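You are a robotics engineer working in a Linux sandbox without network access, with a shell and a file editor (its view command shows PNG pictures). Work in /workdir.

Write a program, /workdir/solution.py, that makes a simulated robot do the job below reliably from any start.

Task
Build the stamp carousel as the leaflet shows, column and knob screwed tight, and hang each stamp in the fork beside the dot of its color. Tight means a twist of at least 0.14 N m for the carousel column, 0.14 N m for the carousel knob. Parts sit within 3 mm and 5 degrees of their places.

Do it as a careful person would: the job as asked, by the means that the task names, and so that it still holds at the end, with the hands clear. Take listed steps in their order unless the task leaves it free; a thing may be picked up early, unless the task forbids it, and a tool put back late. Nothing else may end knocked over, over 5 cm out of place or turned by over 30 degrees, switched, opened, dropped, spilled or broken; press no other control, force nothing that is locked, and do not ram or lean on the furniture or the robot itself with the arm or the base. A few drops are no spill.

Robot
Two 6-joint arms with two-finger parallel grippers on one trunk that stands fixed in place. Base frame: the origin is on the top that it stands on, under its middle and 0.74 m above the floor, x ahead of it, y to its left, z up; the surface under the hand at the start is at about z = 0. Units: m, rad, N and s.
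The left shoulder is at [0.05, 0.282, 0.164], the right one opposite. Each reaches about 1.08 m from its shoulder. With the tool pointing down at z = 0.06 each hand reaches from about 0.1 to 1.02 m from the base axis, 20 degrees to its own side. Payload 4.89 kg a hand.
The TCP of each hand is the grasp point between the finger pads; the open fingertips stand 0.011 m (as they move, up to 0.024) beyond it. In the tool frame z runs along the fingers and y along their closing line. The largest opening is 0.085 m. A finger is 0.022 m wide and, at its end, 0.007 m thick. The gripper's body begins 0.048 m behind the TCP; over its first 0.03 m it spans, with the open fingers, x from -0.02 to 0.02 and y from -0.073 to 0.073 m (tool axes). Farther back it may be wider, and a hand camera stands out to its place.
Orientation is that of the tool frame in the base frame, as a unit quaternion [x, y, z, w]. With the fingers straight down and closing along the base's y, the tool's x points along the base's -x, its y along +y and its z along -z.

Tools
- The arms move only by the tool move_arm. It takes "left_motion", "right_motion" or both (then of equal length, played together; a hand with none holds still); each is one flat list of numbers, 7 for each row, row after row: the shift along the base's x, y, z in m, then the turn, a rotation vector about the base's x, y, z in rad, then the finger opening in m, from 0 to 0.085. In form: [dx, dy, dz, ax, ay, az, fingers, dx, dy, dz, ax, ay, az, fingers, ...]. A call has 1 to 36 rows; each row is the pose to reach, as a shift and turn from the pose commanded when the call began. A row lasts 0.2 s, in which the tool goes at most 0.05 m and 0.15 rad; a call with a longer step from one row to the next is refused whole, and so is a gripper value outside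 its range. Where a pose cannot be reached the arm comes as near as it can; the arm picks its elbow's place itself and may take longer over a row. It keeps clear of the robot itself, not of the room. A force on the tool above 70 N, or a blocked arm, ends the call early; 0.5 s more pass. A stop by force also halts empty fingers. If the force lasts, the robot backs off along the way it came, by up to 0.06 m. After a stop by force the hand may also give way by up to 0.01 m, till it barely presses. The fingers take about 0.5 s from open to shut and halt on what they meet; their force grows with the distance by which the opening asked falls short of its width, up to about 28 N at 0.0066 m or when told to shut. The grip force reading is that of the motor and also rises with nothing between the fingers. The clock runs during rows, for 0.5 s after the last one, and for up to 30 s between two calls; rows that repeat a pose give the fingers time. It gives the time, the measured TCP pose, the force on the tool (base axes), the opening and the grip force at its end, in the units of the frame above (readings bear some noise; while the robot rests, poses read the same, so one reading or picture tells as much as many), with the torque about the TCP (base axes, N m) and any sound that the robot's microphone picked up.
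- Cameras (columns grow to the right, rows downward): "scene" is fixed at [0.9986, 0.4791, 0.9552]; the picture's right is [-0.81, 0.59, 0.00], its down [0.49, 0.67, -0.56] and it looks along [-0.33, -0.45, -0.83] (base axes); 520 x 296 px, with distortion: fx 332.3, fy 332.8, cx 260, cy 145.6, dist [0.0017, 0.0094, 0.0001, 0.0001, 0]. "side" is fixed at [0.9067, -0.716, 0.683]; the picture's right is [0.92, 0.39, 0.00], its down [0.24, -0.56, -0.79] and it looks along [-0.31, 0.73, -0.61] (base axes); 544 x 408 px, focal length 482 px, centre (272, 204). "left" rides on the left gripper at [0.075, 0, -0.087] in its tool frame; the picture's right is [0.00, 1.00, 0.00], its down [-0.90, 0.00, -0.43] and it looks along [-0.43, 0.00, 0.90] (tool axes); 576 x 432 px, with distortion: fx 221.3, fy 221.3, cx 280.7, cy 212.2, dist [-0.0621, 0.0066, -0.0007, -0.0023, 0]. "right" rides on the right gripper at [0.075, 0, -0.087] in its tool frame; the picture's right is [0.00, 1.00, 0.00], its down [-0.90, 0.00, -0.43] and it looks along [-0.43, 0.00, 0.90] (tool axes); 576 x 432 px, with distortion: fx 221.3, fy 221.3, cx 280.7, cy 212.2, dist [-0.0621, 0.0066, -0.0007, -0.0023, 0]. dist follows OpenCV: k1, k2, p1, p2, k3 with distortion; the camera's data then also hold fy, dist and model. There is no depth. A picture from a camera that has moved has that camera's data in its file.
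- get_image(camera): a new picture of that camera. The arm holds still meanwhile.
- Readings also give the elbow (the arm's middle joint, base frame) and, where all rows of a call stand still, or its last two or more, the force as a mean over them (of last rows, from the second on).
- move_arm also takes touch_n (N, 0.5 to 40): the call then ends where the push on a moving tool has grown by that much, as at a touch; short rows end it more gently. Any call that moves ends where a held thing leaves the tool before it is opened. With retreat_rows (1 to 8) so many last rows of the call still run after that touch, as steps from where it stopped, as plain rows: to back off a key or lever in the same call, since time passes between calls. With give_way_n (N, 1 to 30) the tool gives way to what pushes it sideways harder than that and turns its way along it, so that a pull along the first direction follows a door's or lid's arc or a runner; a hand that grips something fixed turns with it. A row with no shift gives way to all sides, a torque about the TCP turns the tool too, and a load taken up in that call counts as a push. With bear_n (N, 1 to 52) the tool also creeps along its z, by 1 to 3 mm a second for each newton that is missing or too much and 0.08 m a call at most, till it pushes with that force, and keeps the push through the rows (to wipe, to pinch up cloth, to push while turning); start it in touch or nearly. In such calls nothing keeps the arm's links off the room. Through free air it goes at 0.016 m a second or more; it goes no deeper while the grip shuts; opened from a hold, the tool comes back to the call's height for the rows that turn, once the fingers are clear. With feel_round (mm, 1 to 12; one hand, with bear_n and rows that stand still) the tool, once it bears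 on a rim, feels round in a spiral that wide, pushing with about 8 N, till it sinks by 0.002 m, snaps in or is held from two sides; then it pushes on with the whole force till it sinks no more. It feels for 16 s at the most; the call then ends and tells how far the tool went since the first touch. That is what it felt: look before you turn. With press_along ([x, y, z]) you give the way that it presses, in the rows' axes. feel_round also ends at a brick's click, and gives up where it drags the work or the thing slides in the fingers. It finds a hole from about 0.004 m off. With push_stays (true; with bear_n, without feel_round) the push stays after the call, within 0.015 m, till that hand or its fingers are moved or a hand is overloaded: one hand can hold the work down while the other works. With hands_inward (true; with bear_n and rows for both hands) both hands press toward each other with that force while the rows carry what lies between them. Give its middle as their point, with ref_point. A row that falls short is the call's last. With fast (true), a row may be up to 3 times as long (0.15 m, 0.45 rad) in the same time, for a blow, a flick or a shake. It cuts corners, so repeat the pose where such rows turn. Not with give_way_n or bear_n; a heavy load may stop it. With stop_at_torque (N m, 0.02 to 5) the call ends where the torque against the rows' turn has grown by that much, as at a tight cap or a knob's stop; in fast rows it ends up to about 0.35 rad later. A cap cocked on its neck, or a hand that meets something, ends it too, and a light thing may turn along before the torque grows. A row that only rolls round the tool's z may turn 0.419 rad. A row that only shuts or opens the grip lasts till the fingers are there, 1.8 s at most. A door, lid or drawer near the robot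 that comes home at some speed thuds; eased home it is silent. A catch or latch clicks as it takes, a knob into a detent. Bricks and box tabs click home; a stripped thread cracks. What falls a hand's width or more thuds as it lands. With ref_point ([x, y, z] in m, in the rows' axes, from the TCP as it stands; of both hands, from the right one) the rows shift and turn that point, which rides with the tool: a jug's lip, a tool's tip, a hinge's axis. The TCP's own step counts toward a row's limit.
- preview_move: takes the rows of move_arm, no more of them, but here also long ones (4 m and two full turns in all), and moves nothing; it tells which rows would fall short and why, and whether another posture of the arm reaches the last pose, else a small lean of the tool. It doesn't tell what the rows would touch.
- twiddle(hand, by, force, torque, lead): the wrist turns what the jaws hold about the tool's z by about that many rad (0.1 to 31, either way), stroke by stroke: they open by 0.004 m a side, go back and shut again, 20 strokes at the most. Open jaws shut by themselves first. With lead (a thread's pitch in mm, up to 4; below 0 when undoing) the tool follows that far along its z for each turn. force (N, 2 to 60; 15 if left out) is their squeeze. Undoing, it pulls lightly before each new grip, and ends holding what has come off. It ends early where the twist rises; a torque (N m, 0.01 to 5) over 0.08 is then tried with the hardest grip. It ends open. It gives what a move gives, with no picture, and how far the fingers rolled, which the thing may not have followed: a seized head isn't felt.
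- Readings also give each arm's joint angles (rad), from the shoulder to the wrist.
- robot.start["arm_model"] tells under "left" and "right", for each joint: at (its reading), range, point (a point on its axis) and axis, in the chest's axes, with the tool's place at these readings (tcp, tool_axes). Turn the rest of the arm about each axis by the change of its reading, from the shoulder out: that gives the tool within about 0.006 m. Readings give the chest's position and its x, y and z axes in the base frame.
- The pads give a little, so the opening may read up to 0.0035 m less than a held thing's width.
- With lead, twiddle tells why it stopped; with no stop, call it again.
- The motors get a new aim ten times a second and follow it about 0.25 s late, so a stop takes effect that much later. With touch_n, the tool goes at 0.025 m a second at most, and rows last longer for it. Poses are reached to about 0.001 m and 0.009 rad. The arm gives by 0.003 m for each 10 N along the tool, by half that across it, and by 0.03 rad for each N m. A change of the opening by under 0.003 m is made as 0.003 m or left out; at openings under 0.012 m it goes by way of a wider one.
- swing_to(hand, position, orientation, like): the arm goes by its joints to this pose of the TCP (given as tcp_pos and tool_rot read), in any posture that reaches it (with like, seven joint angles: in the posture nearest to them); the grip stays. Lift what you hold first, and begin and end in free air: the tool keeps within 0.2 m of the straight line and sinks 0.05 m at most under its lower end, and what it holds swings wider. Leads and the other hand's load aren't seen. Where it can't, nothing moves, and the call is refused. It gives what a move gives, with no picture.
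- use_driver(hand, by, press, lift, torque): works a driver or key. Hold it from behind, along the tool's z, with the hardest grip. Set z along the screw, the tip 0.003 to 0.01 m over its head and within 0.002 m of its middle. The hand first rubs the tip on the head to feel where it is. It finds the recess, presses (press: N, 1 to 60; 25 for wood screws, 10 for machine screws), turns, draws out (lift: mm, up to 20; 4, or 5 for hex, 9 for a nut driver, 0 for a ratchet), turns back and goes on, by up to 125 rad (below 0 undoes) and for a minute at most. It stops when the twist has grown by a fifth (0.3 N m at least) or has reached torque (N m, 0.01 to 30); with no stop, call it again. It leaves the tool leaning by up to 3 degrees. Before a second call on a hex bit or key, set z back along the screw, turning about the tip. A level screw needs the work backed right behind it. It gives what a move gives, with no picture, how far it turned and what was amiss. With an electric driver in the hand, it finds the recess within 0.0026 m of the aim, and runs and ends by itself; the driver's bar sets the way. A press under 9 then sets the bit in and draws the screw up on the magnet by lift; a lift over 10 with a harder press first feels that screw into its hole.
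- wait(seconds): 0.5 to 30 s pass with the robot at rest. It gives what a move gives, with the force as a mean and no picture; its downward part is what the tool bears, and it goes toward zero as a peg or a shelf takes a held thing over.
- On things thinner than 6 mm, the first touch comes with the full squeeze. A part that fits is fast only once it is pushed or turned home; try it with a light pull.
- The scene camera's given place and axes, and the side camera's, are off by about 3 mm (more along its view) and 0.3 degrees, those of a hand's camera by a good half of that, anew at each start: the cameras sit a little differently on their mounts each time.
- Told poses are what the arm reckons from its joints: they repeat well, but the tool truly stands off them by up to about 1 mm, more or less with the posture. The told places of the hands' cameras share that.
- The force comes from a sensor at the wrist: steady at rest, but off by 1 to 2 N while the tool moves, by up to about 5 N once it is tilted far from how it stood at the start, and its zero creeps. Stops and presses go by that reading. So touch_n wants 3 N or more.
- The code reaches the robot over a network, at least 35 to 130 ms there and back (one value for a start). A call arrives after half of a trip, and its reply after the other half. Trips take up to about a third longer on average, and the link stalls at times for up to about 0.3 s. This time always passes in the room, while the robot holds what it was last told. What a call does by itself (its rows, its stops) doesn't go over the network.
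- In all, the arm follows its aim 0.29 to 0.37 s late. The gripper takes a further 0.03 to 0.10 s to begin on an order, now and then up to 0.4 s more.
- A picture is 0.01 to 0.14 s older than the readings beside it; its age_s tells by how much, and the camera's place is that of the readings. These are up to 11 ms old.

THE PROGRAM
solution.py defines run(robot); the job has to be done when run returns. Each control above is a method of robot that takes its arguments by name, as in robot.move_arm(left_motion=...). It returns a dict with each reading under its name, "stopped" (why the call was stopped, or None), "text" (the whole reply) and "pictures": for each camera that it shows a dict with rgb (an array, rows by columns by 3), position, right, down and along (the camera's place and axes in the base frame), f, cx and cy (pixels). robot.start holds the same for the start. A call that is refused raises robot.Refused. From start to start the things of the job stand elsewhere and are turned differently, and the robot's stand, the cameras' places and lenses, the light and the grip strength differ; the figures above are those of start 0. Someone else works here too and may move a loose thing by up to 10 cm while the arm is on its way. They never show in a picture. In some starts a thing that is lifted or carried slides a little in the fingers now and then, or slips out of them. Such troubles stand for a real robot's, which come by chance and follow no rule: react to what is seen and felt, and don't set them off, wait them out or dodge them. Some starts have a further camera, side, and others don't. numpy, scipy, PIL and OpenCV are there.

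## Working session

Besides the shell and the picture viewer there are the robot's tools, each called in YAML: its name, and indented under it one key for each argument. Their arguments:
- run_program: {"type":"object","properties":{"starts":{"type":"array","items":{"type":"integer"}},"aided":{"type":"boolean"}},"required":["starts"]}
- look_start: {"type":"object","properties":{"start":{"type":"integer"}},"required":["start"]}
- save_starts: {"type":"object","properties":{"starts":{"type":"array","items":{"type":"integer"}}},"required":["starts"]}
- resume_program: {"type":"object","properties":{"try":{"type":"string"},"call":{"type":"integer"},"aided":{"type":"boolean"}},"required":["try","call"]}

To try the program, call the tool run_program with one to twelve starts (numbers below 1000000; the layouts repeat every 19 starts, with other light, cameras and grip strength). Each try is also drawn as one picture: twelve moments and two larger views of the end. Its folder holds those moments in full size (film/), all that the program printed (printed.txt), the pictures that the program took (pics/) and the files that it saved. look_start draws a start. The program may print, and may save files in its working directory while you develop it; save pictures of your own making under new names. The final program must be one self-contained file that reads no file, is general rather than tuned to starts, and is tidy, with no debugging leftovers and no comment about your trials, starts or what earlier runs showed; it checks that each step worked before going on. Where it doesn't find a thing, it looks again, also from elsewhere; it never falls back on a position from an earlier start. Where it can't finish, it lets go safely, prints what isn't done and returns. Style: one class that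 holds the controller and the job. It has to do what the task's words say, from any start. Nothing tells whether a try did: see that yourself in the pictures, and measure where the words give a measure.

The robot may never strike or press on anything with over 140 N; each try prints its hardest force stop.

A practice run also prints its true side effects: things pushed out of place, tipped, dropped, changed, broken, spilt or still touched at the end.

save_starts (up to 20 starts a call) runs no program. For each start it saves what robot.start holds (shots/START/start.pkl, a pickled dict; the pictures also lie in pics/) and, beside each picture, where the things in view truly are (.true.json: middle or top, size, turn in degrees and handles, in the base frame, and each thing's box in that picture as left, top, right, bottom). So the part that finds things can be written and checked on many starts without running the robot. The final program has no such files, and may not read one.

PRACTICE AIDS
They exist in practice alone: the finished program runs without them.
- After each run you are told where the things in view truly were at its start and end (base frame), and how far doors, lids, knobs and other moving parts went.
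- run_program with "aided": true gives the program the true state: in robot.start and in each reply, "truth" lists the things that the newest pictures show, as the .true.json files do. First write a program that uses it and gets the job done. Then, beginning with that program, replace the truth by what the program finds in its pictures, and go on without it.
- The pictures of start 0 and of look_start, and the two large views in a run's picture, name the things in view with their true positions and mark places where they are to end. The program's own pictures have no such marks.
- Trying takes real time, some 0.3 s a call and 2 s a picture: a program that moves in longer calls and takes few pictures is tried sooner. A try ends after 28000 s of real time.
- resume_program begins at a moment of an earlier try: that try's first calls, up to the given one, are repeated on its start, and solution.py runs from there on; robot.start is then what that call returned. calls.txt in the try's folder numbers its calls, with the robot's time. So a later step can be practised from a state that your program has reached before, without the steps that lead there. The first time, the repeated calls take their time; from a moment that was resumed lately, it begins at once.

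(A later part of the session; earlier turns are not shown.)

```bash
cd /workdir; cat src/50_* src/90_*; cat dev/hooks.py; cat dev/lib.py; ls dev runs
```

```text
    # ------------------------------------------------------------------ the carousel

    def on_axis(self, height):
        """The upright pose at this height over the middle of the foot."""
        return self.pose((*self.things["foot"].pose[:2, 3], height))

    def seat(self, name):
        """Slips a part over its pin on the carousel's axis, and lets go of it."""
        meets, slipped, home = SEATS[name]
        plan = self.plan(name, HANDS, (0,), self.on_axis(slipped) @ self.spins(8), ("foot", *self.mounted))
        self.locate(plan.hand if plan else self.nearest_hand(self.middle(name)), "foot")
        goal = self.fetch(name, lambda: self.on_axis(slipped) @ self.spins(8), ("foot", *self.mounted))
        hand, spin = self.holder, self.pose(turn=self.bearing(goal[:3, 0]) * UP)
        for _ in range(3):
            axis = self.on_axis(0)
            self.travel(hand, self.holding_at(self.on_axis(meets + 0.03) @ spin))
            view = self.photograph(hand)
            self.check_grip(view)
            foot = self.things["foot"].pose
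            if not self.track("foot", [view]):
                raise RuntimeError("the foot isn't where it was")
            if self.mismatch(axis, self.on_axis(0))[0] < 0.004:
                self.things["foot"].pose = foot
                break
        for offset in (0, 0, 0):
            self.glide(hand, self.holding_at(self.on_axis(meets + 0.008) @ spin), 0.01)
            self.glide(hand, self.holding_at(self.on_axis(meets + 0.003) @ spin), 0.01)
            self.creep(hand, self.holding_at(self.on_axis(slipped - 0.004) @ spin), 0.001, 4)
            if self.things[name].pose[2, 3] > slipped + 0.001:
                self.command(hand, np.zeros((2, 6)), bear_n=8, feel_round=4)
                self.creep(hand, self.raised(self.tool(hand), slipped - 0.002 - self.things[name].pose[2, 3]), 0.001, 4)
            if self.things[name].pose[2, 3] < slipped + 0.0013:
                self.let_go(0.010)
                self.mounted.append(name)
                return hand
        raise RuntimeError(f"the {name} doesn't slip on")

    def screw_in(self, hand, name):
        """Turns a part that sits on its thread till it stops."""
        part = self.things[name]
        width, heights = GRIPS[name]
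        upright = self.tool_poses((0, 0, 0, self.stances(hand, self.tool(hand))[3], 0, 0))
        self.glide(hand, self.pose(self.apply(part.pose, heights[0] * UP) + self.fingertip(width) * UP) @ upright, 0.004)
        for _ in range(5):
            self.state = self.robot.twiddle(hand=hand, by=18, force=20, torque=0.1, lead=THREAD_PITCH[name])
            self.fingers[hand] = self.opening(hand)
            if "too hard" in self.state["text"] or "twist at the wrist rose" in self.state["text"]:
                part.pose = self.pose((*part.pose[:2, 3], SEATS[name][2]))
                return
        raise RuntimeError(f"the {name} doesn't screw in")

    def tighten(self, hand, name, width, height, lean):
        """Takes a screwed-in part where it is so wide, down to this height, and turns it till it is well past tight."""
        axis = self.pose(self.things[name].pose[:3, 3])
        grasp = self.tool_poses((0, 0, 0, 0, lean, 0))
        grasp[:3, 3] = height * UP - self.apply(grasp, (-0.011 * np.sign(lean), 0, self.fingertip(width)))
        grasps = axis @ self.spins(36) @ grasp
        gaps = self.room(hand, name, grasps, ("foot", *self.mounted))
        gaps = np.min([np.roll(gaps, ahead) for ahead in range(6)], 0)
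        winding = abs(self.stances(hand, grasps)[:, 3] - self.stances(hand, self.tool(hand))[3])
        grasp = grasps[np.argmax(np.minimum(gaps, 0.02) - 0.001 * winding)]
        self.withdraw(hand, 0.16)
        self.travel(hand, self.raised(grasp, 0.16 - grasp[2, 3]), width + 0.014)
        for torque in (0.23, 0.23, 0.2, 0.18):
            if not self.creep(hand, grasp):
                break
            self.set_fingers(hand, 0)
            turns = np.outer(np.arange(1, 21), (0, 0, 0, 0, 0, -2 * DEG))
            centre = (axis - self.tool(hand))[:3, 3] * (1, 1, 0)
            stopped = not self.command(hand, turns, ref_point=centre.tolist(), stop_at_torque=torque)
            self.set_fingers(hand, width + 0.014)
            if stopped:
                return self.withdraw(hand, 0.17)
        raise RuntimeError(f"the {name} doesn't get tight")

    def mount_column(self):
        hand = self.seat("column")
        self.screw_in(hand, "column")
        self.tighten(hand, "column", 0.028, 0.0025, -32 * DEG)

    def mount_wheel(self):
        self.withdraw(self.seat("wheel"), 0.17)

    def mount_knob(self):
        hand = self.seat("knob")
        self.screw_in(hand, "knob")
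        self.tighten(hand, "knob", 0.030, 0.003, 0)

    # ------------------------------------------------------------------ the stamps

    def hanging(self, colour, outward=0.0, above=0.0):
        """The pose of a stamp in its fork, its label outward, or so far outward of and above that."""
        fork = self.things["wheel"].pose @ self.spins(8)[FORKS.index(colour)]
        return self.pose(self.apply(fork, (HANGING_RADIUS + outward, 0, 0)) + (above - 0.037) * UP, (self.bearing(fork[:3, 0]) + 90 * DEG) * UP)

    def hangs_well(self, colour):
        pose, wanted = self.things[colour].pose, self.hanging(colour, -0.0005)
        distance, angle = self.mismatch(pose, wanted)
        return distance < 0.0022 and angle < 3.8 * DEG

    def hang(self, colour):
        """Slides a stamp into its fork from outside, over the lips, and lowers it."""
        self.fetch(colour, lambda: self.hanging(colour)[None], ("wheel",))
        hand = self.holder
        for above in (0.05, 0.0085):
            for _ in range(3):
                aim = self.hanging(colour, 0.038, above)
                if above > 0.01:
                    self.travel(hand, self.holding_at(aim))
                elif not self.creep(hand, self.holding_at(aim)):
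                    raise RuntimeError(f"the {colour} stamp met something beside the wheel")
                view = self.photograph(hand)
                self.check_grip(view)
                if not self.track("wheel", [view]):
                    raise RuntimeError("the wheel isn't where it was")
                if self.mismatch(aim, self.hanging(colour, 0.038, above))[0] < 0.01:
                    break
        self.glide(hand, self.holding_at(self.hanging(colour, 0.030, 0.0085)), 0.004)
        if not self.creep(hand, self.holding_at(self.hanging(colour, 0, 0.0085)), 0.002, 4):
            self.creep(hand, self.holding_at(self.hanging(colour, 0.038, 0.0085)))
            raise RuntimeError(f"the {colour} stamp doesn't slide into its fork")
        self.creep(hand, self.holding_at(self.hanging(colour, 0, -0.0005)), 0.001, 3)
        self.let_go(0.010)
        self.mounted.append(colour)
        self.withdraw(hand, 0.17)
        self.locate(hand, colour)

    # ------------------------------------------------------------------ the whole job

    @staticmethod
    def title(name):
        return name + " stamp" if name in FORKS else name

    def recover(self):
        """Brings the hands back into free air, with nothing in them."""
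        if self.held:
            name, hand = self.held, self.holder
            self.creep(hand, self.raised(self.tool(hand), 0.03), touch=12)
            spots = self.free_spots(name)
            gaps = self.clearance(hand, self.holding_at(self.raised(spots, 0.02)), self.opening(hand))
            self.put_down(spots[np.argmax(np.minimum(gaps, 0.015))])
        for hand in HANDS:
            self.withdraw(hand, 0.18)

    def persevere(self, step, *arguments):
        """Does a step, with a fresh start after each setback. Tells whether it got done."""
        for attempt in range(4):
            try:
                if attempt:
                    self.recover()
                step(*arguments)
                return True
            except (RuntimeError, self.robot.Refused) as trouble:
                print(f"Setback: {trouble}.")
        return False

    def work(self):
        steps = [(self.survey,), (self.mount_column,), (self.mount_wheel,), (self.mount_knob,)]
        steps += [(self.hang, colour) for colour in HANGING_ORDER]
        for step in steps:
            if not self.persevere(*step):
                print("Not done:", step[0].__name__, *step[1:])
                break
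        for hand, other in (HANDS, HANDS[::-1]):
            if hand not in self.parked:
                self.park(hand, self.tool(other)[None])


def run(robot):
    CarouselJob(robot).work()


import pickle, time, copy, traceback
NAMES=dict(paid='red',copy='blue',draft='yellow',posted='green',entered='white',overdue='orange',filed='purple',void='black')
def tname(n):
    w=n.split()
    return w[1] if w[0]=='carousel' else (n if w[1]=='tray' else NAMES[w[0]])
class Spy:
    def __init__(s,robot): s.r=robot; s.start=robot.start; s.Refused=robot.Refused; s.n=0; s.T={}; s.f=open('log.txt','a'); s.t=0; s.fresh={}
    def log(s,*a): print(f'[{s.n} {s.t:.0f}]',*a,file=s.f,flush=True)
    def __getattr__(s,k):
        def call(**kw):
            r=getattr(s.r,k)(**kw); s.n+=1; s.t=r.get('time',s.t)
            if k=='get_image':
                s.fresh={tname(t['name']):t for t in r.get('truth') or []}; s.T.update(s.fresh)
            o={a:b for a,b in kw.items() if 'motion' not in a and a!='ref_point'}
            if k!='get_image' and (r.get('stopped') or set(o)-{'touch_n'} or 'sound' in r['text'].lower() or 'reach' in r['text'] or 'hear' in r['text']):
                h=kw.get('hand') or ('left' if 'left_motion' in kw else 'right')
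                extra=' '.join(l for l in r['text'].split('\n') if not l.startswith(('left_','right_','time','chest','truth')))
                s.log('   ',k,h[0],o,'z=%.4f'%r[h+'_tcp_pos'][2],'F',np.round(r[h+'_ft_force'],1),'Mz',r[h+'_moment'][2],'|',extra[:330])
            return r
        return call
class Dev(CarouselJob):
    def __init__(s,robot):
        super().__init__(Spy(robot)); s.meta=[]; s.log=s.robot.log
    def photograph(s,cam):
        v=super().photograph(cam)
        m=dict(cam=cam,call=s.robot.n,tag=[f.name for f in traceback.extract_stack() if f.name in vars(CarouselJob)][1:],truth=s.robot.fresh,held=s.held,grip=s.grip,mounted=list(s.mounted),
               things={n:(t.kind,t.pose.copy()) for n,t in s.things.items()},told=v.told,camera=v.camera,focal=v.focal,centre=v.centre,dist=v.dist)
        if cam in HANDS: m.update(tool=s.tool(cam),opening=s.opening(cam))
        with open('meta.pkl','ab') as f: pickle.dump(m,f)
        return v
    def err(s,n):
        t=s.robot.fresh.get(n) or s.robot.T.get(n)
        if not t or n not in s.things: return ''
        P=s.things[n].pose; d=(s.middle(n)-t['centre'])*1000; o=f'{n} d=({d[0]:.1f},{d[1]:.1f}'
        o+=f',z{(P[2,3]-t["foot_top_z"][0])*1000:.1f})' if t['tilt']<10 else f',{d[2]:.1f})'
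        if s.things[n].kind in('stamp','wheel'): o+=f' yaw{s.wrap(s.bearing(P[:3,0])-t["yaw"]*DEG)/DEG:.1f}'
        return o+f' tilt{np.degrees(np.arccos(min(1,P[2,2]))):.1f}/{t["tilt"]}'+('' if n in s.robot.fresh else ' OLD')
    def fit(s,*a,**k):
        r=super().fit(*a,**k); s.scores=getattr(s,'scores',[])+[r[1]]; return r
    def track(s,n,v):
        s.scores=[]; b=s.middle(n); r=super().track(n,v); mv=np.linalg.norm(s.middle(n)-b)*1000
        if len(s.scores)>1 or mv>3 or not r or traceback.extract_stack()[-2].name!='track_others':
            s.log('  track',n,r,len(v),f'{s.scores[0]:.2f}',np.round(sorted(s.scores[1:])[::-1][:2],2) if s.scores[1:] else '',f'mv{mv:.1f}',s.err(n))
        return r
    def check_grip(s,v):
        s.scores=[]; g=s.grip; super().check_grip(v); D=s.grip@np.linalg.inv(g)
        s.log('  grip',np.round(s.scores[:1]+sorted(s.scores[1:])[-1:],2),((s.grip-g)[:3,3]*1000).round(1),(Rotation.from_matrix(D[:3,:3]).as_rotvec()/DEG).round(1),s.err(s.held))
    def register(s,names,*a):
        s.scores=[]; super().register(names,*a); s.log('  register',a[0],np.round(sorted(s.scores)[::-1][:len(names)+2],2))
    def calibrate(s,h,v):
        super().calibrate(h,v); e=s.mount_error[h]; s.log('  calib',h,len(v),(e[:3,3]*1000).round(1),(Rotation.from_matrix(e[:3,:3]).as_rotvec()/DEG).round(2),s.err('foot'))
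    def take(s,h,n,g,*a):
        s.log('take',h,n,(s.stances(h,g)[3:5]/DEG).round(),'room',s.room(h,n,g[None])[0].round(4)); r=super().take(h,n,g,*a); s.log('  took',r,s.opening(h)); return r
    def persevere(s,step,*a):
        def logged(*a):
            s.log('STEP',step.__name__,*a)
            try: step(*a)
            except Exception as e: s.log('SETBACK',repr(e)); raise
        r=super().persevere(logged,*a)
        if step.__name__=='survey':
            s.log('  ','; '.join(s.err(n) for n in s.things)); pickle.dump({n:(t.kind,t.pose) for n,t in s.things.items()},open('things.pkl','wb'))
        return r
for _n in ('seek','put_down','make_room','screw_in','tighten','recover'):
    def _w(_n=_n):
        def f(s,*a): s.log(_n,*[x for x in a if isinstance(x,str)]); return getattr(CarouselJob,_n)(s,*a)
        return f
    setattr(Dev,_n,_w())
def run(robot):
    j=Dev(robot); t0=time.process_time()
    try: j.work()
    except Exception: j.log(traceback.format_exc()); print(traceback.format_exc()[-300:])
    j.log('END cpu',round(time.process_time()-t0))
import glob,pickle,numpy as np,cv2,time,os
from types import SimpleNamespace
src=''.join(open(f).read() for f in sorted(glob.glob('/workdir/src/[0-8]*.py')))
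open('/tmp/built.py','w').write(src)
import sys; sys.path.insert(0,'/tmp')
from built import *
NAMES=dict(paid='red',copy='blue',draft='yellow',posted='green',entered='white',overdue='orange',filed='purple',void='black')
MOUNT=np.eye(4); MOUNT[:3,3]=[.075,0,-.087]; a=np.array([-.4234,0,.906]); MOUNT[:3,:3]=np.c_[[0,1,0],np.cross(a,[0,1,0]),a]
def job():
    j=CarouselJob.__new__(CarouselJob); j.shapes={k:j.make_shape(k) for k in (*PROFILES,'tray','leaflet')}; j.things={}; j.mount_error={}; j.held=None; j.label_evidence={}
    return j
def tname(n):
    w=n.split()
    return w[1] if w[0]=='carousel' else (n if w[1]=='tray' else NAMES[w[0]])
def loadview(j,f,opening=.085):
    r=pickle.load(open(f,'rb')); c,p=list(r['pictures'].items())[0]
    if c in HANDS:
        v=j.make_view(p); tool=r['tool'] if 'tool' in r else v.told@np.linalg.inv(MOUNT)
        v=j.make_view(p,c,r.get('opening',opening),tool); v.tool=tool
    else: v=j.make_view(p)
    v.raw=p['rgb']; v.truth={tname(t['name']):t for t in r.get('truth',[])}; v.file=f
    return v
def draw(j,v,items,scale=2,crop=None,gain=1.3):
    im=(255*(v.raw[:,:,::-1]/255.)**(1/gain)).astype(np.uint8)
    im=cv2.resize(im,None,fx=scale,fy=scale,interpolation=cv2.INTER_CUBIC)
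    cs,_=cv2.findContours(cv2.resize(v.free,None,fx=scale,fy=scale,interpolation=cv2.INTER_NEAREST),cv2.RETR_LIST,cv2.CHAIN_APPROX_SIMPLE); cv2.drawContours(im,cs,-1,(255,128,0),1)
    for name,kind,pose in items:
        P,T=j.outline(kind,pose,v.camera[:3,3])
        if not len(P): continue
        s=j.in_sight(v,P,name); uv=(j.project(v,P[s])[0]+.5)*scale-.5
        for u in uv: cv2.circle(im,(int(u[0]*16),int(u[1]*16)),12,(255,0,255) if kind!='stamp' else (255,255,0),-1,cv2.LINE_AA,4)
    if crop is not None:
        x0,y0,x1,y1=[int(c*scale) for c in crop]; im=cv2.copyMakeBorder(im,2000,2000,2000,2000,0)[y0+2000:y1+2000,x0+2000:x1+2000]
    return im.copy()
def around(j,v,kind,pose,half):
    c=j.project(v,j.apply(pose,j.shapes[kind].middle)[None])[0][0].round(); return (c[0]-half,c[1]-half,c[0]+half,c[1]+half)
def sheet(ims,cols,out='/tmp/m.png'):
    H=max(i.shape[0] for i in ims);W=max(i.shape[1] for i in ims)
    ims=[cv2.copyMakeBorder(i,0,H-i.shape[0],0,W-i.shape[1],0) for i in ims]
    while len(ims)%cols: ims.append(ims[0]*0)
    cv2.imwrite(out,np.vstack([np.hstack(ims[i:i+cols]) for i in range(0,len(ims),cols)]))
from PIL import Image
def loadrun(j,d,tags=None,cam=None):
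    meta=pickle.load(open(f'/workdir/runs/{d}/meta.pkl','rb'))
    files=[f for f in sorted(glob.glob(f'/workdir/runs/{d}/pics/*.png'),key=lambda f:int(os.path.basename(f).split('_')[0])) if not os.path.basename(f).startswith('000')]
    assert len(files)>=len(meta),(len(files),len(meta))
    V=[]; T={}
    for m,f in zip(meta,files):
        tr={tname(t['name']):t for t in m['truth'] or []}; T.update(tr)
        if tags and m['tag'] not in tags or cam and m['cam']!=cam: continue
        p=dict(m['picture'],rgb=np.array(Image.open(f).convert('RGB')))
        v=j.make_view(p,m['cam'],m['opening'],m['tool']) if m['cam'] in HANDS else j.make_view(p)
        v.raw=p['rgb']; v.truth=tr; v.tag=m['tag']; v.meta=m; v.file=f; v.known=dict(T); V.append(v)
    return V,T
import json
def layout(s):
    T={}
    for f in glob.glob(f'/workdir/shots/{s}/pics/*.true.json'):
        for t in json.load(open(f))['things']: T[tname(t['name'])]=t
    return T
def tpose(j,t): return j.pose((*t['centre'][:2],t['foot_top_z'][0]),t['yaw']*DEG*UP)
def calib(j,V,T,verbose=False):
    for h in HANDS:
        F=[v for v in V if v.hand==h and v.tag=='foot']
        if len(F)<4: continue
        keep=j.things; j.things={'foot':SimpleNamespace(kind='foot',pose=tpose(j,T['foot']))}
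        j.calibrate(h,F); e=j.mount_error[h]
        for v in V:
            if v.hand==h: v.camera=v.told@e
        j.foot=getattr(j,'foot',{}); j.foot[h]=j.things['foot'].pose
        if verbose: print(h,len(F),'cam',(e[:3,3]*1000).round(2),(Rotation.from_matrix(e[:3,:3]).as_rotvec()/DEG).round(2),'foot err',((j.things['foot'].pose[:2,3]-T['foot']['centre'][:2])*1000).round(2))
        j.things=keep
def drawmatch(j,v,name,kind,pose,half=60,size=450,reach=2):
    sc=size/2/half; crop=around(j,v,kind,pose,half); im=draw(j,v,[],sc,crop)
    m=j.match_edges(v,name,kind,pose,reach)
    if m is None: return im
    uv=j.project(v,m.points)[0]; q=j.project(v,m.points+m.slopes*(m.offsets/(m.slopes**2).sum(1))[:,None])[0]
    for a,b,c in zip(uv,q,m.clarity):
        a=((a-crop[:2]+.5)*sc*16).astype(int); b=((b-crop[:2]+.5)*sc*16).astype(int)
        cv2.circle(im,tuple(a),14,(255,0,255),-1,cv2.LINE_AA,4)
        if c>0: cv2.line(im,tuple(a),tuple(b),(0,int(255*min(1,c*1.5)),int(255*(1-c))),1,cv2.LINE_AA,4)
    return im
dev:
base.py
cam.py
exp1.py
hooks.py
lib.py
m1.py
m2.py
mock.py
mont.py
t1.py
t10.py
t11.py
t12.py
t13.py
t14.py
t15.py
t2.py
t3.py
t4.py
t5.py
t6.py
t7.py
t8.py
t9.py

runs:
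002_start1
003_start0
004_start0
005_start0
006_start4
007_start4
008_start4
009_start13
009_start20
009_start21
009_start22
009_start23
009_start24
010_start4
011_start4
012_start4
013_start4
014_start38
014_start39
014_start40
014_start41
014_start44
014_start47
014_start48
014_start50
014_start51
014_start52
014_start54
014_start56
015_start0
015_start21
015_start4
015_start44
015_start48
015_start50
```

```bash
cd /workdir; ls runs/015_start0 runs/015_start0/film; sed -e 's/The wrist.s joints allow a turn[^.]*\.//; s/joints allow a turn.*//' runs/015_start0/log.txt | cut -c1-200 | head -150
```

```text
runs/015_start0:
calls.txt
film
film.png
log.txt
meta.pkl
pics
printed.txt
solution.py
things.pkl

runs/015_start0/film:
00_0s.png
01_37s.png
02_69s.png
03_117s.png
04_158s.png
05_228s.png
06_286s.png
07_477s.png
08_674s.png
09_926s.png
10_1082s.png
11_1245s.png
[0 0] STEP survey
[13 15]   register leaflet [0.71 0.4  0.33]
[13 15]   register tray [0.68 0.65 0.49 0.4 ]
[13 15]   register foot [0.63 0.36 0.34]
[20 35]   track foot True 1 0.82  mv0.7 foot d=(-1.4,-1.9,z-0.6) tilt0.0/0
[28 48]   calib right 7 [-0.5 -1.1  0.3] [-0.21  0.06  0.01] foot d=(-1.5,-2.0,z-0.6) tilt0.0/0
[35 68]   track foot True 1 0.88  mv3.9 foot d=(2.2,-0.6,z-0.4) tilt0.0/0
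[43 81]   calib left 7 [-0.3 -0.4  0.4] [-0.2  -0.06 -0.02] foot d=(1.1,-1.1,z-0.4) tilt0.0/0
[60 117]   register wheel [0.76 0.2  0.2 ]
[60 117]   register stamp [0.73 0.73 0.72 0.71 0.7  0.68 0.66 0.65 0.27 0.26]
[60 117]   register column [0.37 0.35 0.29]
[60 117]   register knob [0.86 0.42 0.42]
[69 146]   register wheel []
[69 146]   register stamp []
[69 146]   register column [0.31 0.3  0.26]
[69 146]   register knob []
[78 170]   register wheel []
[78 170]   register stamp []
[78 170]   register column [0.28 0.28 0.25]
[78 170]   register knob []
[87 193]   register wheel []
[87 193]   register stamp []
[87 193]   register column [0.51 0.32 0.3 ]
[87 193]   register knob []
[87 193]    leaflet d=(15.5,-8.1,z1.7) tilt0.0/0; ; ; foot d=(1.1,-1.1,z-0.4) tilt0.0/0; wheel d=(-1.6,-1.5,z1.5) yaw-89.5 tilt0.0/0; yellow d=(0.3,-0.5,z0.7) yaw1.1 tilt0.6/0; green d=(-2.1,-1.8,z1.0
[87 193] STEP mount_column
[92 205]   track green True 2 0.64  mv5.0 green d=(2.7,-0.9,z0.3) yaw2.4 tilt0.5/0
[92 205]   track foot True 2 0.90  mv0.3 foot d=(1.2,-1.3,z-0.5) tilt0.0/0
[98 217]   track column True 2 0.53  mv1.4 column d=(0.1,-0.5,-0.5) tilt96.8/95
[98 217] take left column [-66.  52.] room 0.0094
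[104 231]   took True 0.016
[104 231] put_down
[108 241]   grip [0.69 0.72] [-1.2  1.3  1.8] [-0.   0.1  1.4] column d=(0.8,-2.4,z0.6) tilt1.0/2
[108 241]   track green True 1 0.76  mv13.4 green d=(9.4,-12.1,z-3.1) yaw3.4 tilt0.5/0
[110 246]     move_arm l {'touch_n': 4} z=0.0443 F [1.3 1.6 2.8] Mz -0.07 | left 
[119 271]   track foot True 2 0.84  mv3.1 foot d=(-1.5,-2.2,z0.3) tilt0.1/0
[119 271]   track wheel True 2 0.82  mv4.5 wheel d=(-2.2,-0.0,z2.4) yaw0.5 tilt0.3/0
[119 271]   track green True 2 0.19 [0.64 0.25] mv17.7 green d=(-3.4,-0.6,z0.9) yaw-0.3 tilt0.1/0
[119 271]   track column True 2 0.58  mv2.8 column d=(-2.0,-1.5,z-0.2) tilt0.1/0
[119 271] take right column [-2.  0.] room 0.04
[125 286]   took True 0.0156
[129 292]   grip [0.73] [-0.2 -1.3  0.4] [-0.2 -0.1  0.2] column d=(-1.3,-1.0,z-0.6) tilt0.2/0
[129 292]   track foot True 1 0.83  mv0.7 foot d=(-1.3,-2.0,z-0.3) tilt0.1/0
[132 298]     move_arm r {'touch_n': 4} z=0.0848 F [-0.6 -0.6 -0.2] Mz 0.01 | right 
[133 299] screw_in right column
[135 361]     twiddle r {'hand': 'right', 'by': 18, 'force': 20, 'torque': 0.1, 'lead': 1.25} z=0.0812 F [ 0.3  0.1 -0.3] Mz 0.0 | fingers rolled: 17.802 strokes: 7
[136 403]     twiddle r {'hand': 'right', 'by': 18, 'force': 20, 'torque': 0.1, 'lead': 1.25} z=0.0797 F [-0.4  0.6 -0.5] Mz 0.0 | fingers rolled: 6.65 strokes: 5 stopped: the twist at the wrist rose 
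[136 403] tighten right column
[142 419]     move_arm r {'stop_at_torque': 0.23} z=0.0493 F [0.8 1.2 0.4] Mz -0.22 | right 
[144 424] STEP mount_wheel
[150 437]   track green True 2 0.56  mv4.7 green d=(-1.1,-4.3,z-0.7) yaw1.1 tilt0.3/0
[150 437]   track white True 2 0.55  mv3.2 white d=(-1.8,-1.7,z-0.1) yaw-4.4 tilt1.1/0
[150 437]   track red True 2 0.25 [0.39 0.3 ] mv28.5 red d=(8.6,-28.3,z0.1) yaw111.4 tilt0.1/0
[150 437]   track foot True 2 0.87  mv2.7 foot d=(-1.4,-1.9,z-0.7) tilt0.1/0
[156 448]   track green True 2 0.65  mv3.1 green d=(-2.4,-1.7,z0.5) yaw0.5 tilt0.4/0
[156 448]   track wheel True 2 0.81  mv1.8 wheel d=(-1.8,-1.4,z1.4) yaw0.5 tilt0.2/0
[156 448] take right wheel [34.  0.] room 0.0167
[162 460]   took True 0.0268
[166 467]   grip [0.8  0.81] [-0.9 -1.   1.2] [ 0.  -0.4  0.1] wheel d=(-1.3,-1.3,z0.5) yaw-0.1 tilt0.6/0
[166 467]   track foot True 1 0.69  mv0.5 foot d=(-1.0,-2.2,z-0.6) tilt0.1/0
[169 477]     move_arm r {'touch_n': 4} z=0.1213 F [-0.6  0.2 -0.9] Mz 0.01 | right 
[171 480] STEP mount_knob
[178 499]   track green True 2 0.66  mv5.9 green d=(3.5,-1.6,z0.0) yaw2.3 tilt0.5/0
[178 499]   track foot True 2 0.63  mv2.7 foot d=(1.2,-1.2,z-0.7) tilt0.1/0
[184 510]   track red True 2 0.16 [0.62 0.38] mv29.2 red d=(2.1,0.1,z-2.0) yaw179.6 tilt0.7/0
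[184 510]   track knob True 2 0.87  mv0.3 knob d=(0.7,-1.4,z-0.3) tilt0.1/0
[184 510] take left knob [90.  0.] room 0.016
[191 526]   took True 0.03
[195 533]   grip [0.68] [-0.1 -0.3 -0.1] [0.  0.  0.1] knob d=(0.2,-1.5,z-0.4) tilt0.3/0
[195 533]   track foot True 1 0.69  mv0.3 foot d=(1.1,-0.9,z-0.7) tilt0.1/0
[198 538]     move_arm l {'touch_n': 4} z=0.1402 F [-1.   0.   0.5] Mz 0.02 | left 
[199 540] screw_in left knob
[201 608]     twiddle l {'hand': 'left', 'by': 18, 'force': 20, 'torque': 0.1, 'lead': 1.05} z=0.1368 F [ 0.  -0.1 -0.1] Mz 0.0 | fingers rolled: 17.994 strokes: 7
[202 674]     twiddle l {'hand': 'left', 'by': 18, 'force': 20, 'torque': 0.1, 'lead': 1.05} z=0.1327 F [-0.8  0.  -0.3] Mz 0.0 | fingers rolled: 17.994 strokes: 7
[203 697]     twiddle l {'hand': 'left', 'by': 18, 'force': 20, 'torque': 0.1, 'lead': 1.05} z=0.1325 F [-0.8 -0.1  0.1] Mz 0.01 | fingers rolled: 1.396 strokes: 3 stopped: the twist at the wrist rose
[203 697] tighten left knob
[208 706]     move_arm l {'stop_at_torque': 0.23} z=0.1342 F [-0.6  0.2  0.4] Mz -0.24 | left 
[210 709] STEP hang red
[216 720]   track red True 2 0.70  mv3.1 red d=(0.8,-0.7,z0.6) yaw-178.7 tilt0.7/0
[216 720] take left red [-117.    0.] room 0.0272
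[220 729]   took False 0.0384
[226 739]   track red True 2 0.69  mv0.8 red d=(0.4,-1.1,z1.2) yaw0.9 tilt0.2/0
[226 739] take left red [-117.    0.] room 0.028
[230 748]   took False 0.0384
[236 758]   track red True 2 0.72  mv0.1 red d=(0.3,-1.2,z1.1) yaw0.6 tilt1.1/0
[236 758] take left red [-117.    0.] room 0.0281
[243 774]   took True 0.0241
[247 782]   grip [0.65] [-0.9 -0.8  0.2] [ 0.  -0.4 -0.8] red d=(1.4,-0.5,z1.1) yaw1.6 tilt0.3/2
[247 782]   track wheel True 1 0.86  mv1.9 wheel d=(0.5,-0.9,z-0.5) yaw0.4 tilt0.5/0
[249 785]   grip [0.74] [-0.2 -0.2  0.6] [ 0.  -0.1 -0.6] red d=(1.8,-1.1,z0.4) yaw2.3 tilt0.3/2
[249 785]   track wheel True 1 0.86  mv0.3 wheel d=(0.4,-0.8,z-0.8) yaw0.4 tilt0.6/0
[260 808]   track green True 2 0.69  mv3.2 green d=(0.9,0.1,z0.8) yaw0.7 tilt1.0/0
[260 808]   track red True 2 0.73  mv1.4 red d=(0.0,-0.7,z0.7) yaw0.6 tilt1.2/0
[260 808] STEP hang yellow
[265 818]   track yellow True 2 0.68  mv1.6 yellow d=(0.5,-0.6,z1.2) yaw1.6 tilt0.6/0
[265 818] take left yellow [43.  0.] room 0.0109
[271 829]   took True 0.0241
[275 835]   grip [0.72] [ 0.4 -0.5  1. ] [ 0.  -0.4  1.6] yellow d=(0.4,-0.2,z0.4) yaw-0.5 tilt0.4/1
[275 835]   track wheel True 1 0.79  mv1.5 wheel d=(0.7,-0.3,z-0.4) yaw0.5 tilt0.3/0
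[277 838]   grip [0.73] [-0.5 -0.2  0.4] [-0.  -0.2  0.4] yellow d=(0.6,-0.4,z-0.7) yaw-0.9 tilt0.5/1
[277 838]   track wheel True 1 0.80  mv0.3 wheel d=(0.7,-0.4,z-0.2) yaw0.5 tilt0.5/0
[288 861]   track yellow True 2 0.71  mv1.8 yellow d=(1.0,-1.7,z2.3) yaw0.5 tilt2.6/2
[288 861] STEP hang white
[293 871]   track white True 2 0.64  mv1.0 white d=(0.9,-1.0,z0.2) yaw-0.3 tilt1.0/0
[293 871] take left white [-4.  0.] room 0.04
[300 886]   took True 0.0241
[305 896]   grip [0.66] [0.5 0.5 0.7] [-0.  -0.5  1.7] white d=(-0.0,-0.2,z-0.8) yaw-2.1 tilt0.5/1
[305 896]   track wheel True 1 0.81  mv1.4 wheel d=(0.6,-0.8,z3.9) yaw0.4 tilt2.2/2
[307 900]   grip [0.68] [0.3 0.3 0.2] [-0.  -0.1 -0.3] white d=(-0.3,-0.5,z-0.5) yaw-1.3 tilt0.3/2
[307 900]   track wheel True 1 0.80  mv0.5 wheel d=(1.0,-0.9,z3.7) yaw0.4 tilt2.0/2
[318 922]   track white True 2 0.69  mv1.7 white d=(1.2,-0.4,z-0.2) yaw-1.1 tilt1.9/0
[318 922] STEP hang purple
[323 933]   track purple True 2 0.73  mv2.0 purple d=(0.9,-1.4,z1.6) yaw-179.6 tilt0.4/0
[323 933] take left purple [-106.    0.] room 0.0055
[329 944]   took True 0.0241
[333 952]   grip [0.53 0.71] [-4.  -0.   3.4] [ 0.  -4.9 -0.5] purple d=(0.6,-1.5,z-1.8) yaw1.0 tilt4.6/1
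[333 952]   track wheel True 1 0.91  mv1.3 wheel d=(0.1,-0.6,z-0.3) yaw0.4 tilt0.4/0
[335 956]   grip [0.71] [ 0.  -0.1  0.3] [-0.   0.2  0.4] purple d=(0.7,-1.8,z-1.2) yaw0.2 tilt0.4/4
[335 956]   track wheel True 1 0.84  mv0.4 wheel d=(0.1,-0.2,z-0.5) yaw0.3 tilt0.6/0
[346 978]   track purple True 2 0.73  mv1.0 purple d=(1.2,-0.3,z-0.1) yaw1.9 tilt0.8/0
[346 978] STEP hang blue
[352 994]   track green True 2 0.66  mv3.6 green d=(-2.0,-2.4,z1.5) yaw-0.0 tilt1.1/0
[352 994]   track blue True 2 0.69  mv1.5 blue d=(-1.0,-1.8,z1.6) yaw-0.2 tilt0.6/0
[352 994] take right blue [-73.   0.] room 0.04
[359 1011]   took True 0.0241
[363 1019]   grip [0.48 0.58] [ 1.1 -0.7  3.5] [ 0.1 -2.3 -5.6] blue d=(-0.8,-0.5,z-1.9) yaw4.9 tilt2.2/1
[363 1019]   track wheel True 1 0.82  mv2.2 wheel d=(-1.6,-1.5,z0.4) yaw0.4 tilt0.3/0
[365 1022]   grip [0.62] [-0.2 -0.2 -0.4] [ 0.  -0.   0.6] blue d=(-0.7,-1.2,z-1.3) yaw4.0 tilt0.0/2
[365 1022]   track wheel True 1 0.78  mv0.3 wheel d=(-1.5,-1.5,z0.2) yaw0.4 tilt0.5/0
[376 1046]   track blue True 2 0.68  mv1.9 blue d=(-2.3,-2.2,z0.6) yaw-1.5 tilt1.3/0
[376 1046] STEP hang green
[382 1063]   track green True 2 0.69  mv2.5 green d=(-1.7,-1.8,z1.2) yaw0.2 tilt0.9/0
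[382 1063] take right green [74.  0.] room 0.04
[388 1075]   took True 0.0237
[392 1084]   grip [0.5  0.69] [-7.2  0.5  2.9] [ -0.3 -14.8  -1.1] green d=(3.3,0.5,z-1.5) yaw1.2 tilt14.5/0
[392 1084]   track wheel True 1 0.76  mv0.5 wheel d=(-2.4,-1.4,z1.1) yaw0.4 tilt0.3/0
[394 1087]   grip [0.6] [-0.2 -0.  -0.2] [0.  0.2 0.5] green d=(3.6,0.5,-2.4) yaw-0.0 tilt0.3/14
[394 1087]   track wheel True 1 0.76  mv0.5 wheel d=(-2.1,-1.4,z0.6) yaw0.2 tilt0.5/0
[397 1096]     move_arm r {'touch_n': 3} z=0.1255 F [-0.1 -0.5  0.8] Mz 0.03 | right 
[405 1111]   track green True 2 0.68  mv2.7 green d=(-1.4,-2.3,z1.6) yaw0.4 tilt0.8/0
[405 1111] STEP hang orange
[411 1128]   track orange True 2 0.73  mv3.5 orange d=(0.9,-1.4,z0.9) yaw0.6 tilt1.6/0
[411 1128] take left orange [88.  0.] room 0.0297
[418 1145]   took True 0.0241
[422 1154]   grip [0.5  0.58] [-6.6  0.7 10. ] [-0.1 -0.3  4.2] orange d=(3.1,-4.0,z-8.3) yaw-3.4 tilt0.5/3
[422 1154]   track wheel True 1 0.79  mv2.6 wheel d=(0.5,-0.7,z0.7) yaw-0.2 tilt0.5/0
[424 1157]   grip [0.59] [-0.2  0.6  0.2] [-0.1  0.  -0.6] orange d=(4.2,-3.3,z-8.3) yaw-2.8 tilt0.2/3
[424 1157]   track wheel True 1 0.77  mv0.4 wheel d=(0.7,-0.5,z0.6) yaw-0.1 tilt0.5/0
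[435 1182]   track orange True 2 0.73  mv1.3 orange d=(1.8,-0.8,z0.6) yaw-0.5 tilt1.1/0
[435 1182] STEP hang black
```

```bash
cd /workdir; sed -e 's/joints allow a turn.*//' runs/015_start0/log.txt | cut -c1-170 | tail -n +151; echo; sed -e 's/joints allow a turn.*//' runs/015_start48/log.txt | cut -c1-150 | grep -v -e register -e 'track wheel True 1'; cat runs/015_start48/printed.txt
```

```text
[440 1192]   track black True 2 0.72  mv0.5 black d=(1.6,-0.3,z0.2) yaw0.7 tilt1.4/0
[440 1192] take left black [65.  0.] room 0.0205
[446 1204]   took True 0.0241
[450 1211]   grip [0.6] [-1.1 -0.   0.3] [-0.  -0.2  5. ] black d=(0.4,-0.6,z-0.1) yaw-4.0 tilt0.3/2
[450 1211]   track wheel True 1 0.80  mv1.8 wheel d=(1.5,-0.7,z0.6) yaw0.3 tilt0.4/0
[452 1215]   grip [0.58] [-0.3 -0.2  0.4] [-0.  -0.1  0.6] black d=(1.3,-0.6,z-0.1) yaw-4.3 tilt0.4/3
[452 1215]   track wheel True 1 0.79  mv0.6 wheel d=(1.3,-1.1,z1.1) yaw0.3 tilt0.5/0
[463 1238]   track black True 2 0.71  mv0.6 black d=(0.2,-0.4,z0.9) yaw0.1 tilt0.5/0
[464 1245] END cpu 43

[0 0] STEP survey
[20 35]   track foot True 1 0.83  mv6.5 foot d=(0.8,3.9,z-1.2) tilt0.0/0
[28 48]   calib right 7 [ 0.4  0.5 -0.4] [-0.36  0.2   0.03] foot d=(0.7,0.3,z-1.2) tilt0.0/0
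[35 72]   track foot True 1 0.79  mv3.1 foot d=(-2.1,-0.7,z-0.5) tilt0.0/0
[43 85]   calib left 7 [-0.7 -1.2  1.1] [0.02 0.19 0.03] foot d=(-1.0,-0.1,z-0.5) tilt0.0/0
[60 121]    leaflet d=(0.7,-5.9,z0.5) tilt0.0/0; ; ; foot d=(-1.0,-0.1,z-0.5) tilt0.0/0; wheel d=(1.1,0.4,z1.3) yaw-89.7 tilt0.2/0; yellow d=(-0.4,-0.
[60 121] STEP mount_column
[66 149]   track red True 2 0.63  mv3.3 red d=(1.3,1.7,z-0.9) yaw-0.7 tilt0.8/0
[66 149]   track foot True 2 0.84  mv0.2 foot d=(-0.9,-0.1,z-0.8) tilt0.0/0
[72 161]   track black True 2 0.67  mv3.4 black d=(1.3,0.2,z-2.2) yaw-0.7 tilt0.3/0
[72 161]   track column True 2 0.55  mv2.1 column d=(-0.6,1.1,0.3) tilt91.9/89
[72 161] take left column [-127.  -20.] room 0.0074
[76 174]   took False 0.0301
[82 187]   track column True 2 0.54  mv0.6 column d=(-0.3,1.0,-0.3) tilt91.6/89
[82 187] take left column [-127.  -20.] room 0.0068
[90 208]   took True 0.016
[90 208] put_down
[94 216]   grip [0.59] [-0.2 -0.3  0.9] [ 0.  -0.6 -0.1] column d=(0.4,-0.5,-0.6) tilt91.0/89
[96 222]     move_arm l {'touch_n': 4} z=0.0286 F [0.9 0.  0.3] Mz 0.01 | left 
[104 240]   track green True 2 0.62  mv3.1 green d=(-1.1,0.7,z-0.5) yaw-6.9 tilt0.4/0
[104 240]   track white True 2 0.59  mv3.8 white d=(0.5,-0.6,z1.1) yaw0.5 tilt1.7/0
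[104 240]   track black True 2 0.66  mv3.1 black d=(1.6,2.6,z-4.5) yaw-3.4 tilt0.5/0
[104 240]   track column True 2 0.49  mv1.6 column d=(3.2,-1.8,2.1) tilt98.0/95
[104 240] take left column [-129.   45.] room 0.0211
[112 262]   took True 0.016
[112 262] put_down
[114 266]   grip [0.62 0.69] [-3.  -0.7  0.9] [ 0.  -3.4 -0.9] column d=(1.7,1.2,z2.1) tilt3.5/3
[114 266]   track foot True 1 0.71  mv4.5 foot d=(-4.4,-2.1,z-0.9) tilt0.0/0
[114 266]   track green True 1 0.63  mv11.3 green d=(-4.6,-9.9,z-2.3) yaw-6.3 tilt0.7/0
[114 266]   track white True 1 0.61  mv11.1 white d=(-9.5,0.1,z-3.7) yaw-0.3 tilt1.7/0
[116 272]     move_arm l {'touch_n': 4} z=0.0524 F [1.6 0.1 0.2] Mz -0.08 | left 
[124 289]   track foot True 2 0.86  mv4.0 foot d=(-1.4,0.6,z-0.6) tilt0.1/0
[124 289]   track white True 2 0.32 [0.62 0.36] mv10.1 white d=(-0.3,-0.5,z0.5) yaw2.0 tilt0.5/0
[124 289]   track black True 2 0.73  mv3.6 black d=(0.5,1.4,z-1.2) yaw0.9 tilt0.6/0
[124 289]   track column True 2 0.67  mv3.1 column d=(-1.0,0.7,z-0.6) tilt0.2/0
[124 289] take left column [73.  0.] room 0.04
[130 302]   took True 0.0157
[134 308]   grip [0.72] [0.2 0.5 0.3] [-0.  -0.2  0.2] column d=(-0.8,-0.3,z-0.6) tilt0.2/0
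[134 308]   track foot True 1 0.89  mv1.0 foot d=(-1.0,-0.2,z-0.9) tilt0.1/0
[137 314]     move_arm l {'touch_n': 4} z=0.0854 F [ 0.1  0.2 -1.9] Mz -0.03 | left 
[138 316] screw_in left column
[140 378]     twiddle l {'hand': 'left', 'by': 18, 'force': 20, 'torque': 0.1, 'lead': 1.25} z=0.0826 F [0.2 0.4 0.3] Mz 0.0 | fingers rolled: 17.994 
[141 413]     twiddle l {'hand': 'left', 'by': 18, 'force': 20, 'torque': 0.1, 'lead': 1.25} z=0.0807 F [0.2 0.2 0.3] Mz -0.01 | fingers rolled: 6.545
[141 413] tighten left column
[147 432]     move_arm l {'stop_at_torque': 0.23} z=0.0484 F [ 0.5  0.1 -0.4] Mz -0.19 | left 
[149 436] STEP mount_wheel
[156 455]   track foot True 2 0.87  mv1.9 foot d=(1.0,0.3,z-1.1) tilt0.1/0
[162 467]   track green True 2 0.16 [0.66 0.28] mv12.4 green d=(1.7,0.6,z-0.6) yaw0.6 tilt0.4/0
[162 467]   track wheel True 2 0.80  mv0.8 wheel d=(1.0,0.2,z0.6) yaw0.3 tilt0.1/0
[162 467] take right wheel [19.  0.] room 0.0149
[168 479]   took True 0.028
[172 486]   grip [0.82] [0.1 0.6 0.7] [ 0.  -0.5  0.1] wheel d=(1.1,0.6,z-0.1) yaw-0.1 tilt0.4/0
[172 486]   track foot True 1 0.85  mv0.2 foot d=(1.2,0.4,z-1.1) tilt0.1/0
[175 497]     move_arm r {'touch_n': 4} z=0.1209 F [-0.3  0.6 -0.9] Mz 0.02 | right 
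[177 501] STEP mount_knob
[184 523]   track red True 2 0.66  mv3.3 red d=(2.2,4.6,z-2.7) yaw-1.4 tilt1.1/0
[184 523]   track foot True 2 0.59  mv1.9 foot d=(-0.9,0.2,z-1.1) tilt0.1/0
[190 534]   track red True 2 0.70  mv4.4 red d=(0.8,0.6,z-1.6) yaw0.5 tilt1.0/0
[190 534]   track knob True 2 0.77  mv0.5 knob d=(0.0,-0.3,z-1.2) tilt0.2/0
[190 534] take left knob [-96.   0.] room 0.0288
[196 545]   took True 0.0291
[200 552]   grip [0.89] [-1.1 -0.   0.3] [ 0. -0.  0.] knob d=(0.0,-1.6,z-1.3) tilt0.3/2
[200 552]   track foot True 1 0.83  mv0.5 foot d=(-0.8,-0.3,z-1.1) tilt0.1/0
[203 557]     move_arm l {'touch_n': 4} z=0.1416 F [-0.1  1.2  0.6] Mz 0.0 | left 
[204 566]     move_arm l {'bear_n': 8, 'feel_round': 4} z=0.1391 F [-0.6  2.9  1. ] Mz -0.04 | left 
[206 569] screw_in left knob
[208 632]     twiddle l {'hand': 'left', 'by': 18, 'force': 20, 'torque': 0.1, 'lead': 1.05} z=0.1341 F [-0.1  1.1 -0.1] Mz 0.0 | fingers rolled: 16.9
[209 693]     twiddle l {'hand': 'left', 'by': 18, 'force': 20, 'torque': 0.1, 'lead': 1.05} z=0.1329 F [ 0.3  0.2 -0.2] Mz -0.01 | fingers rolled: 15
[210 727]     twiddle l {'hand': 'left', 'by': 18, 'force': 20, 'torque': 0.1, 'lead': 1.05} z=0.1326 F [-0.2  0.7  0.2] Mz -0.01 | fingers rolled: 4.
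[210 727] tighten left knob
[215 740]     move_arm l {'stop_at_torque': 0.23} z=0.1339 F [1.2 0.5 0.2] Mz -0.19 | left 
[217 743] STEP hang red
[223 755]   track red True 2 0.68  mv2.7 red d=(0.1,0.6,z1.0) yaw0.7 tilt1.3/0
[223 755] take left red [14.  0.] room 0.0248
[230 771]   took True 0.024
[234 777]   grip [0.73] [-0.6  0.3  0.6] [ 0.  -0.5  5.7] red d=(-0.1,0.0,z0.2) yaw1.2 tilt0.5/2
[236 780]   grip [0.75] [-0.1  0.1  0.3] [ 0.1 -0.1  0.8] red d=(-0.3,0.7,z-0.0) yaw0.9 tilt0.2/2
[247 803]   track red True 2 0.67  mv0.9 red d=(-1.3,-0.3,z0.2) yaw-0.6 tilt1.2/0
[247 803] STEP hang yellow
[252 813]   track yellow True 2 0.67  mv2.7 yellow d=(-0.7,0.3,z2.2) yaw0.5 tilt1.0/0
[252 813] take left yellow [32.  0.] room 0.0348
[258 824]   took True 0.024
[262 830]   grip [0.63] [-0.8 -0.2  1.1] [ 0.  -0.6  0.9] yellow d=(0.3,0.5,z1.7) yaw0.3 tilt0.8/1
[264 834]   grip [0.68] [-0.8  0.   0.4] [ 0.  -0.3 -0.4] yellow d=(-0.4,0.3,z0.9) yaw0.2 tilt0.6/2
[275 857]   track yellow True 2 0.68  mv1.7 yellow d=(-0.9,-0.2,z2.8) yaw-0.6 tilt1.9/2
[275 857] STEP hang white
[280 867]   track white True 2 0.61  mv0.8 white d=(-0.7,-0.2,z0.8) yaw0.6 tilt1.3/0
[280 867] take left white [1. 0.] room 0.04
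[286 878]   took True 0.024
[291 888]   grip [0.55] [-1.  -0.2 -0. ] [ 0.  -0.5  0.1] white d=(-0.2,-0.0,z1.1) yaw-0.3 tilt0.4/1
[293 892]   grip [0.59] [-0.1 -0.3 -0.1] [ 0.  -0.3 -0.5] white d=(-0.4,-0.0,z1.5) yaw0.7 tilt0.8/2
[305 920]   track white True 2 0.61  mv0.7 white d=(0.3,0.4,z0.4) yaw0.7 tilt1.9/0
[305 920] STEP hang purple
[311 933]   track orange True 2 0.64  mv4.0 orange d=(-0.6,3.3,z1.2) yaw-3.1 tilt1.4/0
[311 933]   track purple True 2 0.67  mv1.5 purple d=(-0.1,0.7,z0.7) yaw-2.2 tilt0.8/0
[311 933] take left purple [-21.   0.] room 0.04
[318 949]   took True 0.024
[322 958]   grip [0.63 0.74] [-3.3 -0.5  4.5] [ 0.  -3.4 -2.1] purple d=(-0.8,-1.1,z-3.3) yaw0.1 tilt3.5/1
[324 961]   grip [0.68] [-0.1 -0.1 -0.2] [ 0.   0.2 -0.5] purple d=(-0.5,-1.7,z-2.5) yaw0.6 tilt0.1/4
[335 984]   track purple True 2 0.68  mv1.6 purple d=(-0.6,1.1,z0.2) yaw0.0 tilt1.5/0
[335 984] STEP hang blue
[341 999]   track blue True 2 0.70  mv1.9 blue d=(1.2,0.6,z1.4) yaw-0.4 tilt0.7/0
[341 999] take right blue [47.  0.] room 0.0078
[344 1005]   took False 0.0381
[350 1016]   track blue True 2 0.71  mv0.1 blue d=(1.1,0.7,z1.3) yaw0.0 tilt0.1/0
[350 1016] take right blue [47.  0.] room 0.0078
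[356 1029]   took True 0.024
[360 1038]   grip [0.61 0.68] [ 0.5 -0.5 -0.6] [-0.  -2.7  4. ] blue d=(0.8,-0.7,z1.4) yaw-4.4 tilt2.7/0
[362 1041]   grip [0.66] [ 0.3 -0.3  0.4] [-0. -0. -0.] blue d=(1.1,-1.1,z2.3) yaw-4.6 tilt0.1/3
[365 1050]     move_arm r {'touch_n': 3} z=0.1217 F [-0.7  0.   1.3] Mz 0.03 | right 
[373 1065]   track orange True 2 0.73  mv4.6 orange d=(1.1,-1.0,z0.6) yaw-0.1 tilt1.5/0
[373 1065]   track black True 2 0.68  mv3.2 black d=(2.3,0.8,z-1.0) yaw-2.5 tilt1.8/0
[373 1065]   track blue True 2 0.67  mv0.7 blue d=(1.1,-0.6,z0.9) yaw-0.5 tilt1.0/0
[373 1065] STEP hang green
[379 1095]   track green True 2 0.67  mv3.6 green d=(-0.3,0.4,z1.8) yaw-0.1 tilt0.3/0
[379 1095] take left green [74.  0.] room 0.0203
[386 1112]   took True 0.024
[391 1124]   grip [0.64 0.66] [0.7 0.1 2.1] [-0.1 -0.6  1.1] green d=(-0.5,-0.9,z-0.3) yaw-1.8 tilt0.5/1
[393 1128]   grip [0.64] [-0.2  0.2  0.1] [-0.1 -0.   0.2] green d=(-0.3,-0.2,z0.1) yaw-2.1 tilt0.3/1
[404 1153]   track black True 2 0.66  mv3.3 black d=(-0.5,-0.7,z-0.4) yaw-1.7 tilt1.9/0
[404 1153]   track green True 2 0.63  mv1.4 green d=(-0.2,-0.4,z1.9) yaw-1.7 tilt0.2/0
[404 1153] STEP hang orange
[409 1165]   track orange True 2 0.70  mv2.1 orange d=(-0.1,-0.1,z1.8) yaw0.8 tilt0.8/0
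[409 1165] take left orange [-43.   0.] room 0.0321
[415 1178]   took True 0.024
[419 1188]   grip [0.56 0.6 ] [-2.9  0.1  1.6] [-0. -2.  1.] orange d=(-1.7,-0.3,z0.0) yaw-1.3 tilt1.7/1
[421 1191]   grip [0.63] [ 0.1 -0.   0.2] [-0. -0.  0.] orange d=(-0.7,-0.7,z1.3) yaw-0.8 tilt0.4/2
[432 1215]   track orange True 2 0.67  mv1.3 orange d=(-0.4,0.4,z0.9) yaw-0.9 tilt1.0/0
[432 1215] STEP hang black
[437 1225]   track black True 2 0.64  mv1.4 black d=(-0.3,0.6,z1.0) yaw1.0 tilt1.9/0
[437 1225] take left black [75.  0.] room 0.04
[443 1238]   took True 0.024
[447 1244]   grip [0.6] [-0.1  0.6  0.9] [-0.  -0.4  1.5] black d=(0.2,-0.3,z0.2) yaw-1.3 tilt0.4/1
[449 1248]   grip [0.63] [0.1 0.3 0.5] [-0.  -0.1  0.5] black d=(0.3,0.2,z0.1) yaw-1.8 tilt0.2/2
[460 1272]   track black True 2 0.63  mv1.3 black d=(-0.8,1.0,z0.1) yaw2.7 tilt0.9/0
[461 1278] END cpu 58
```

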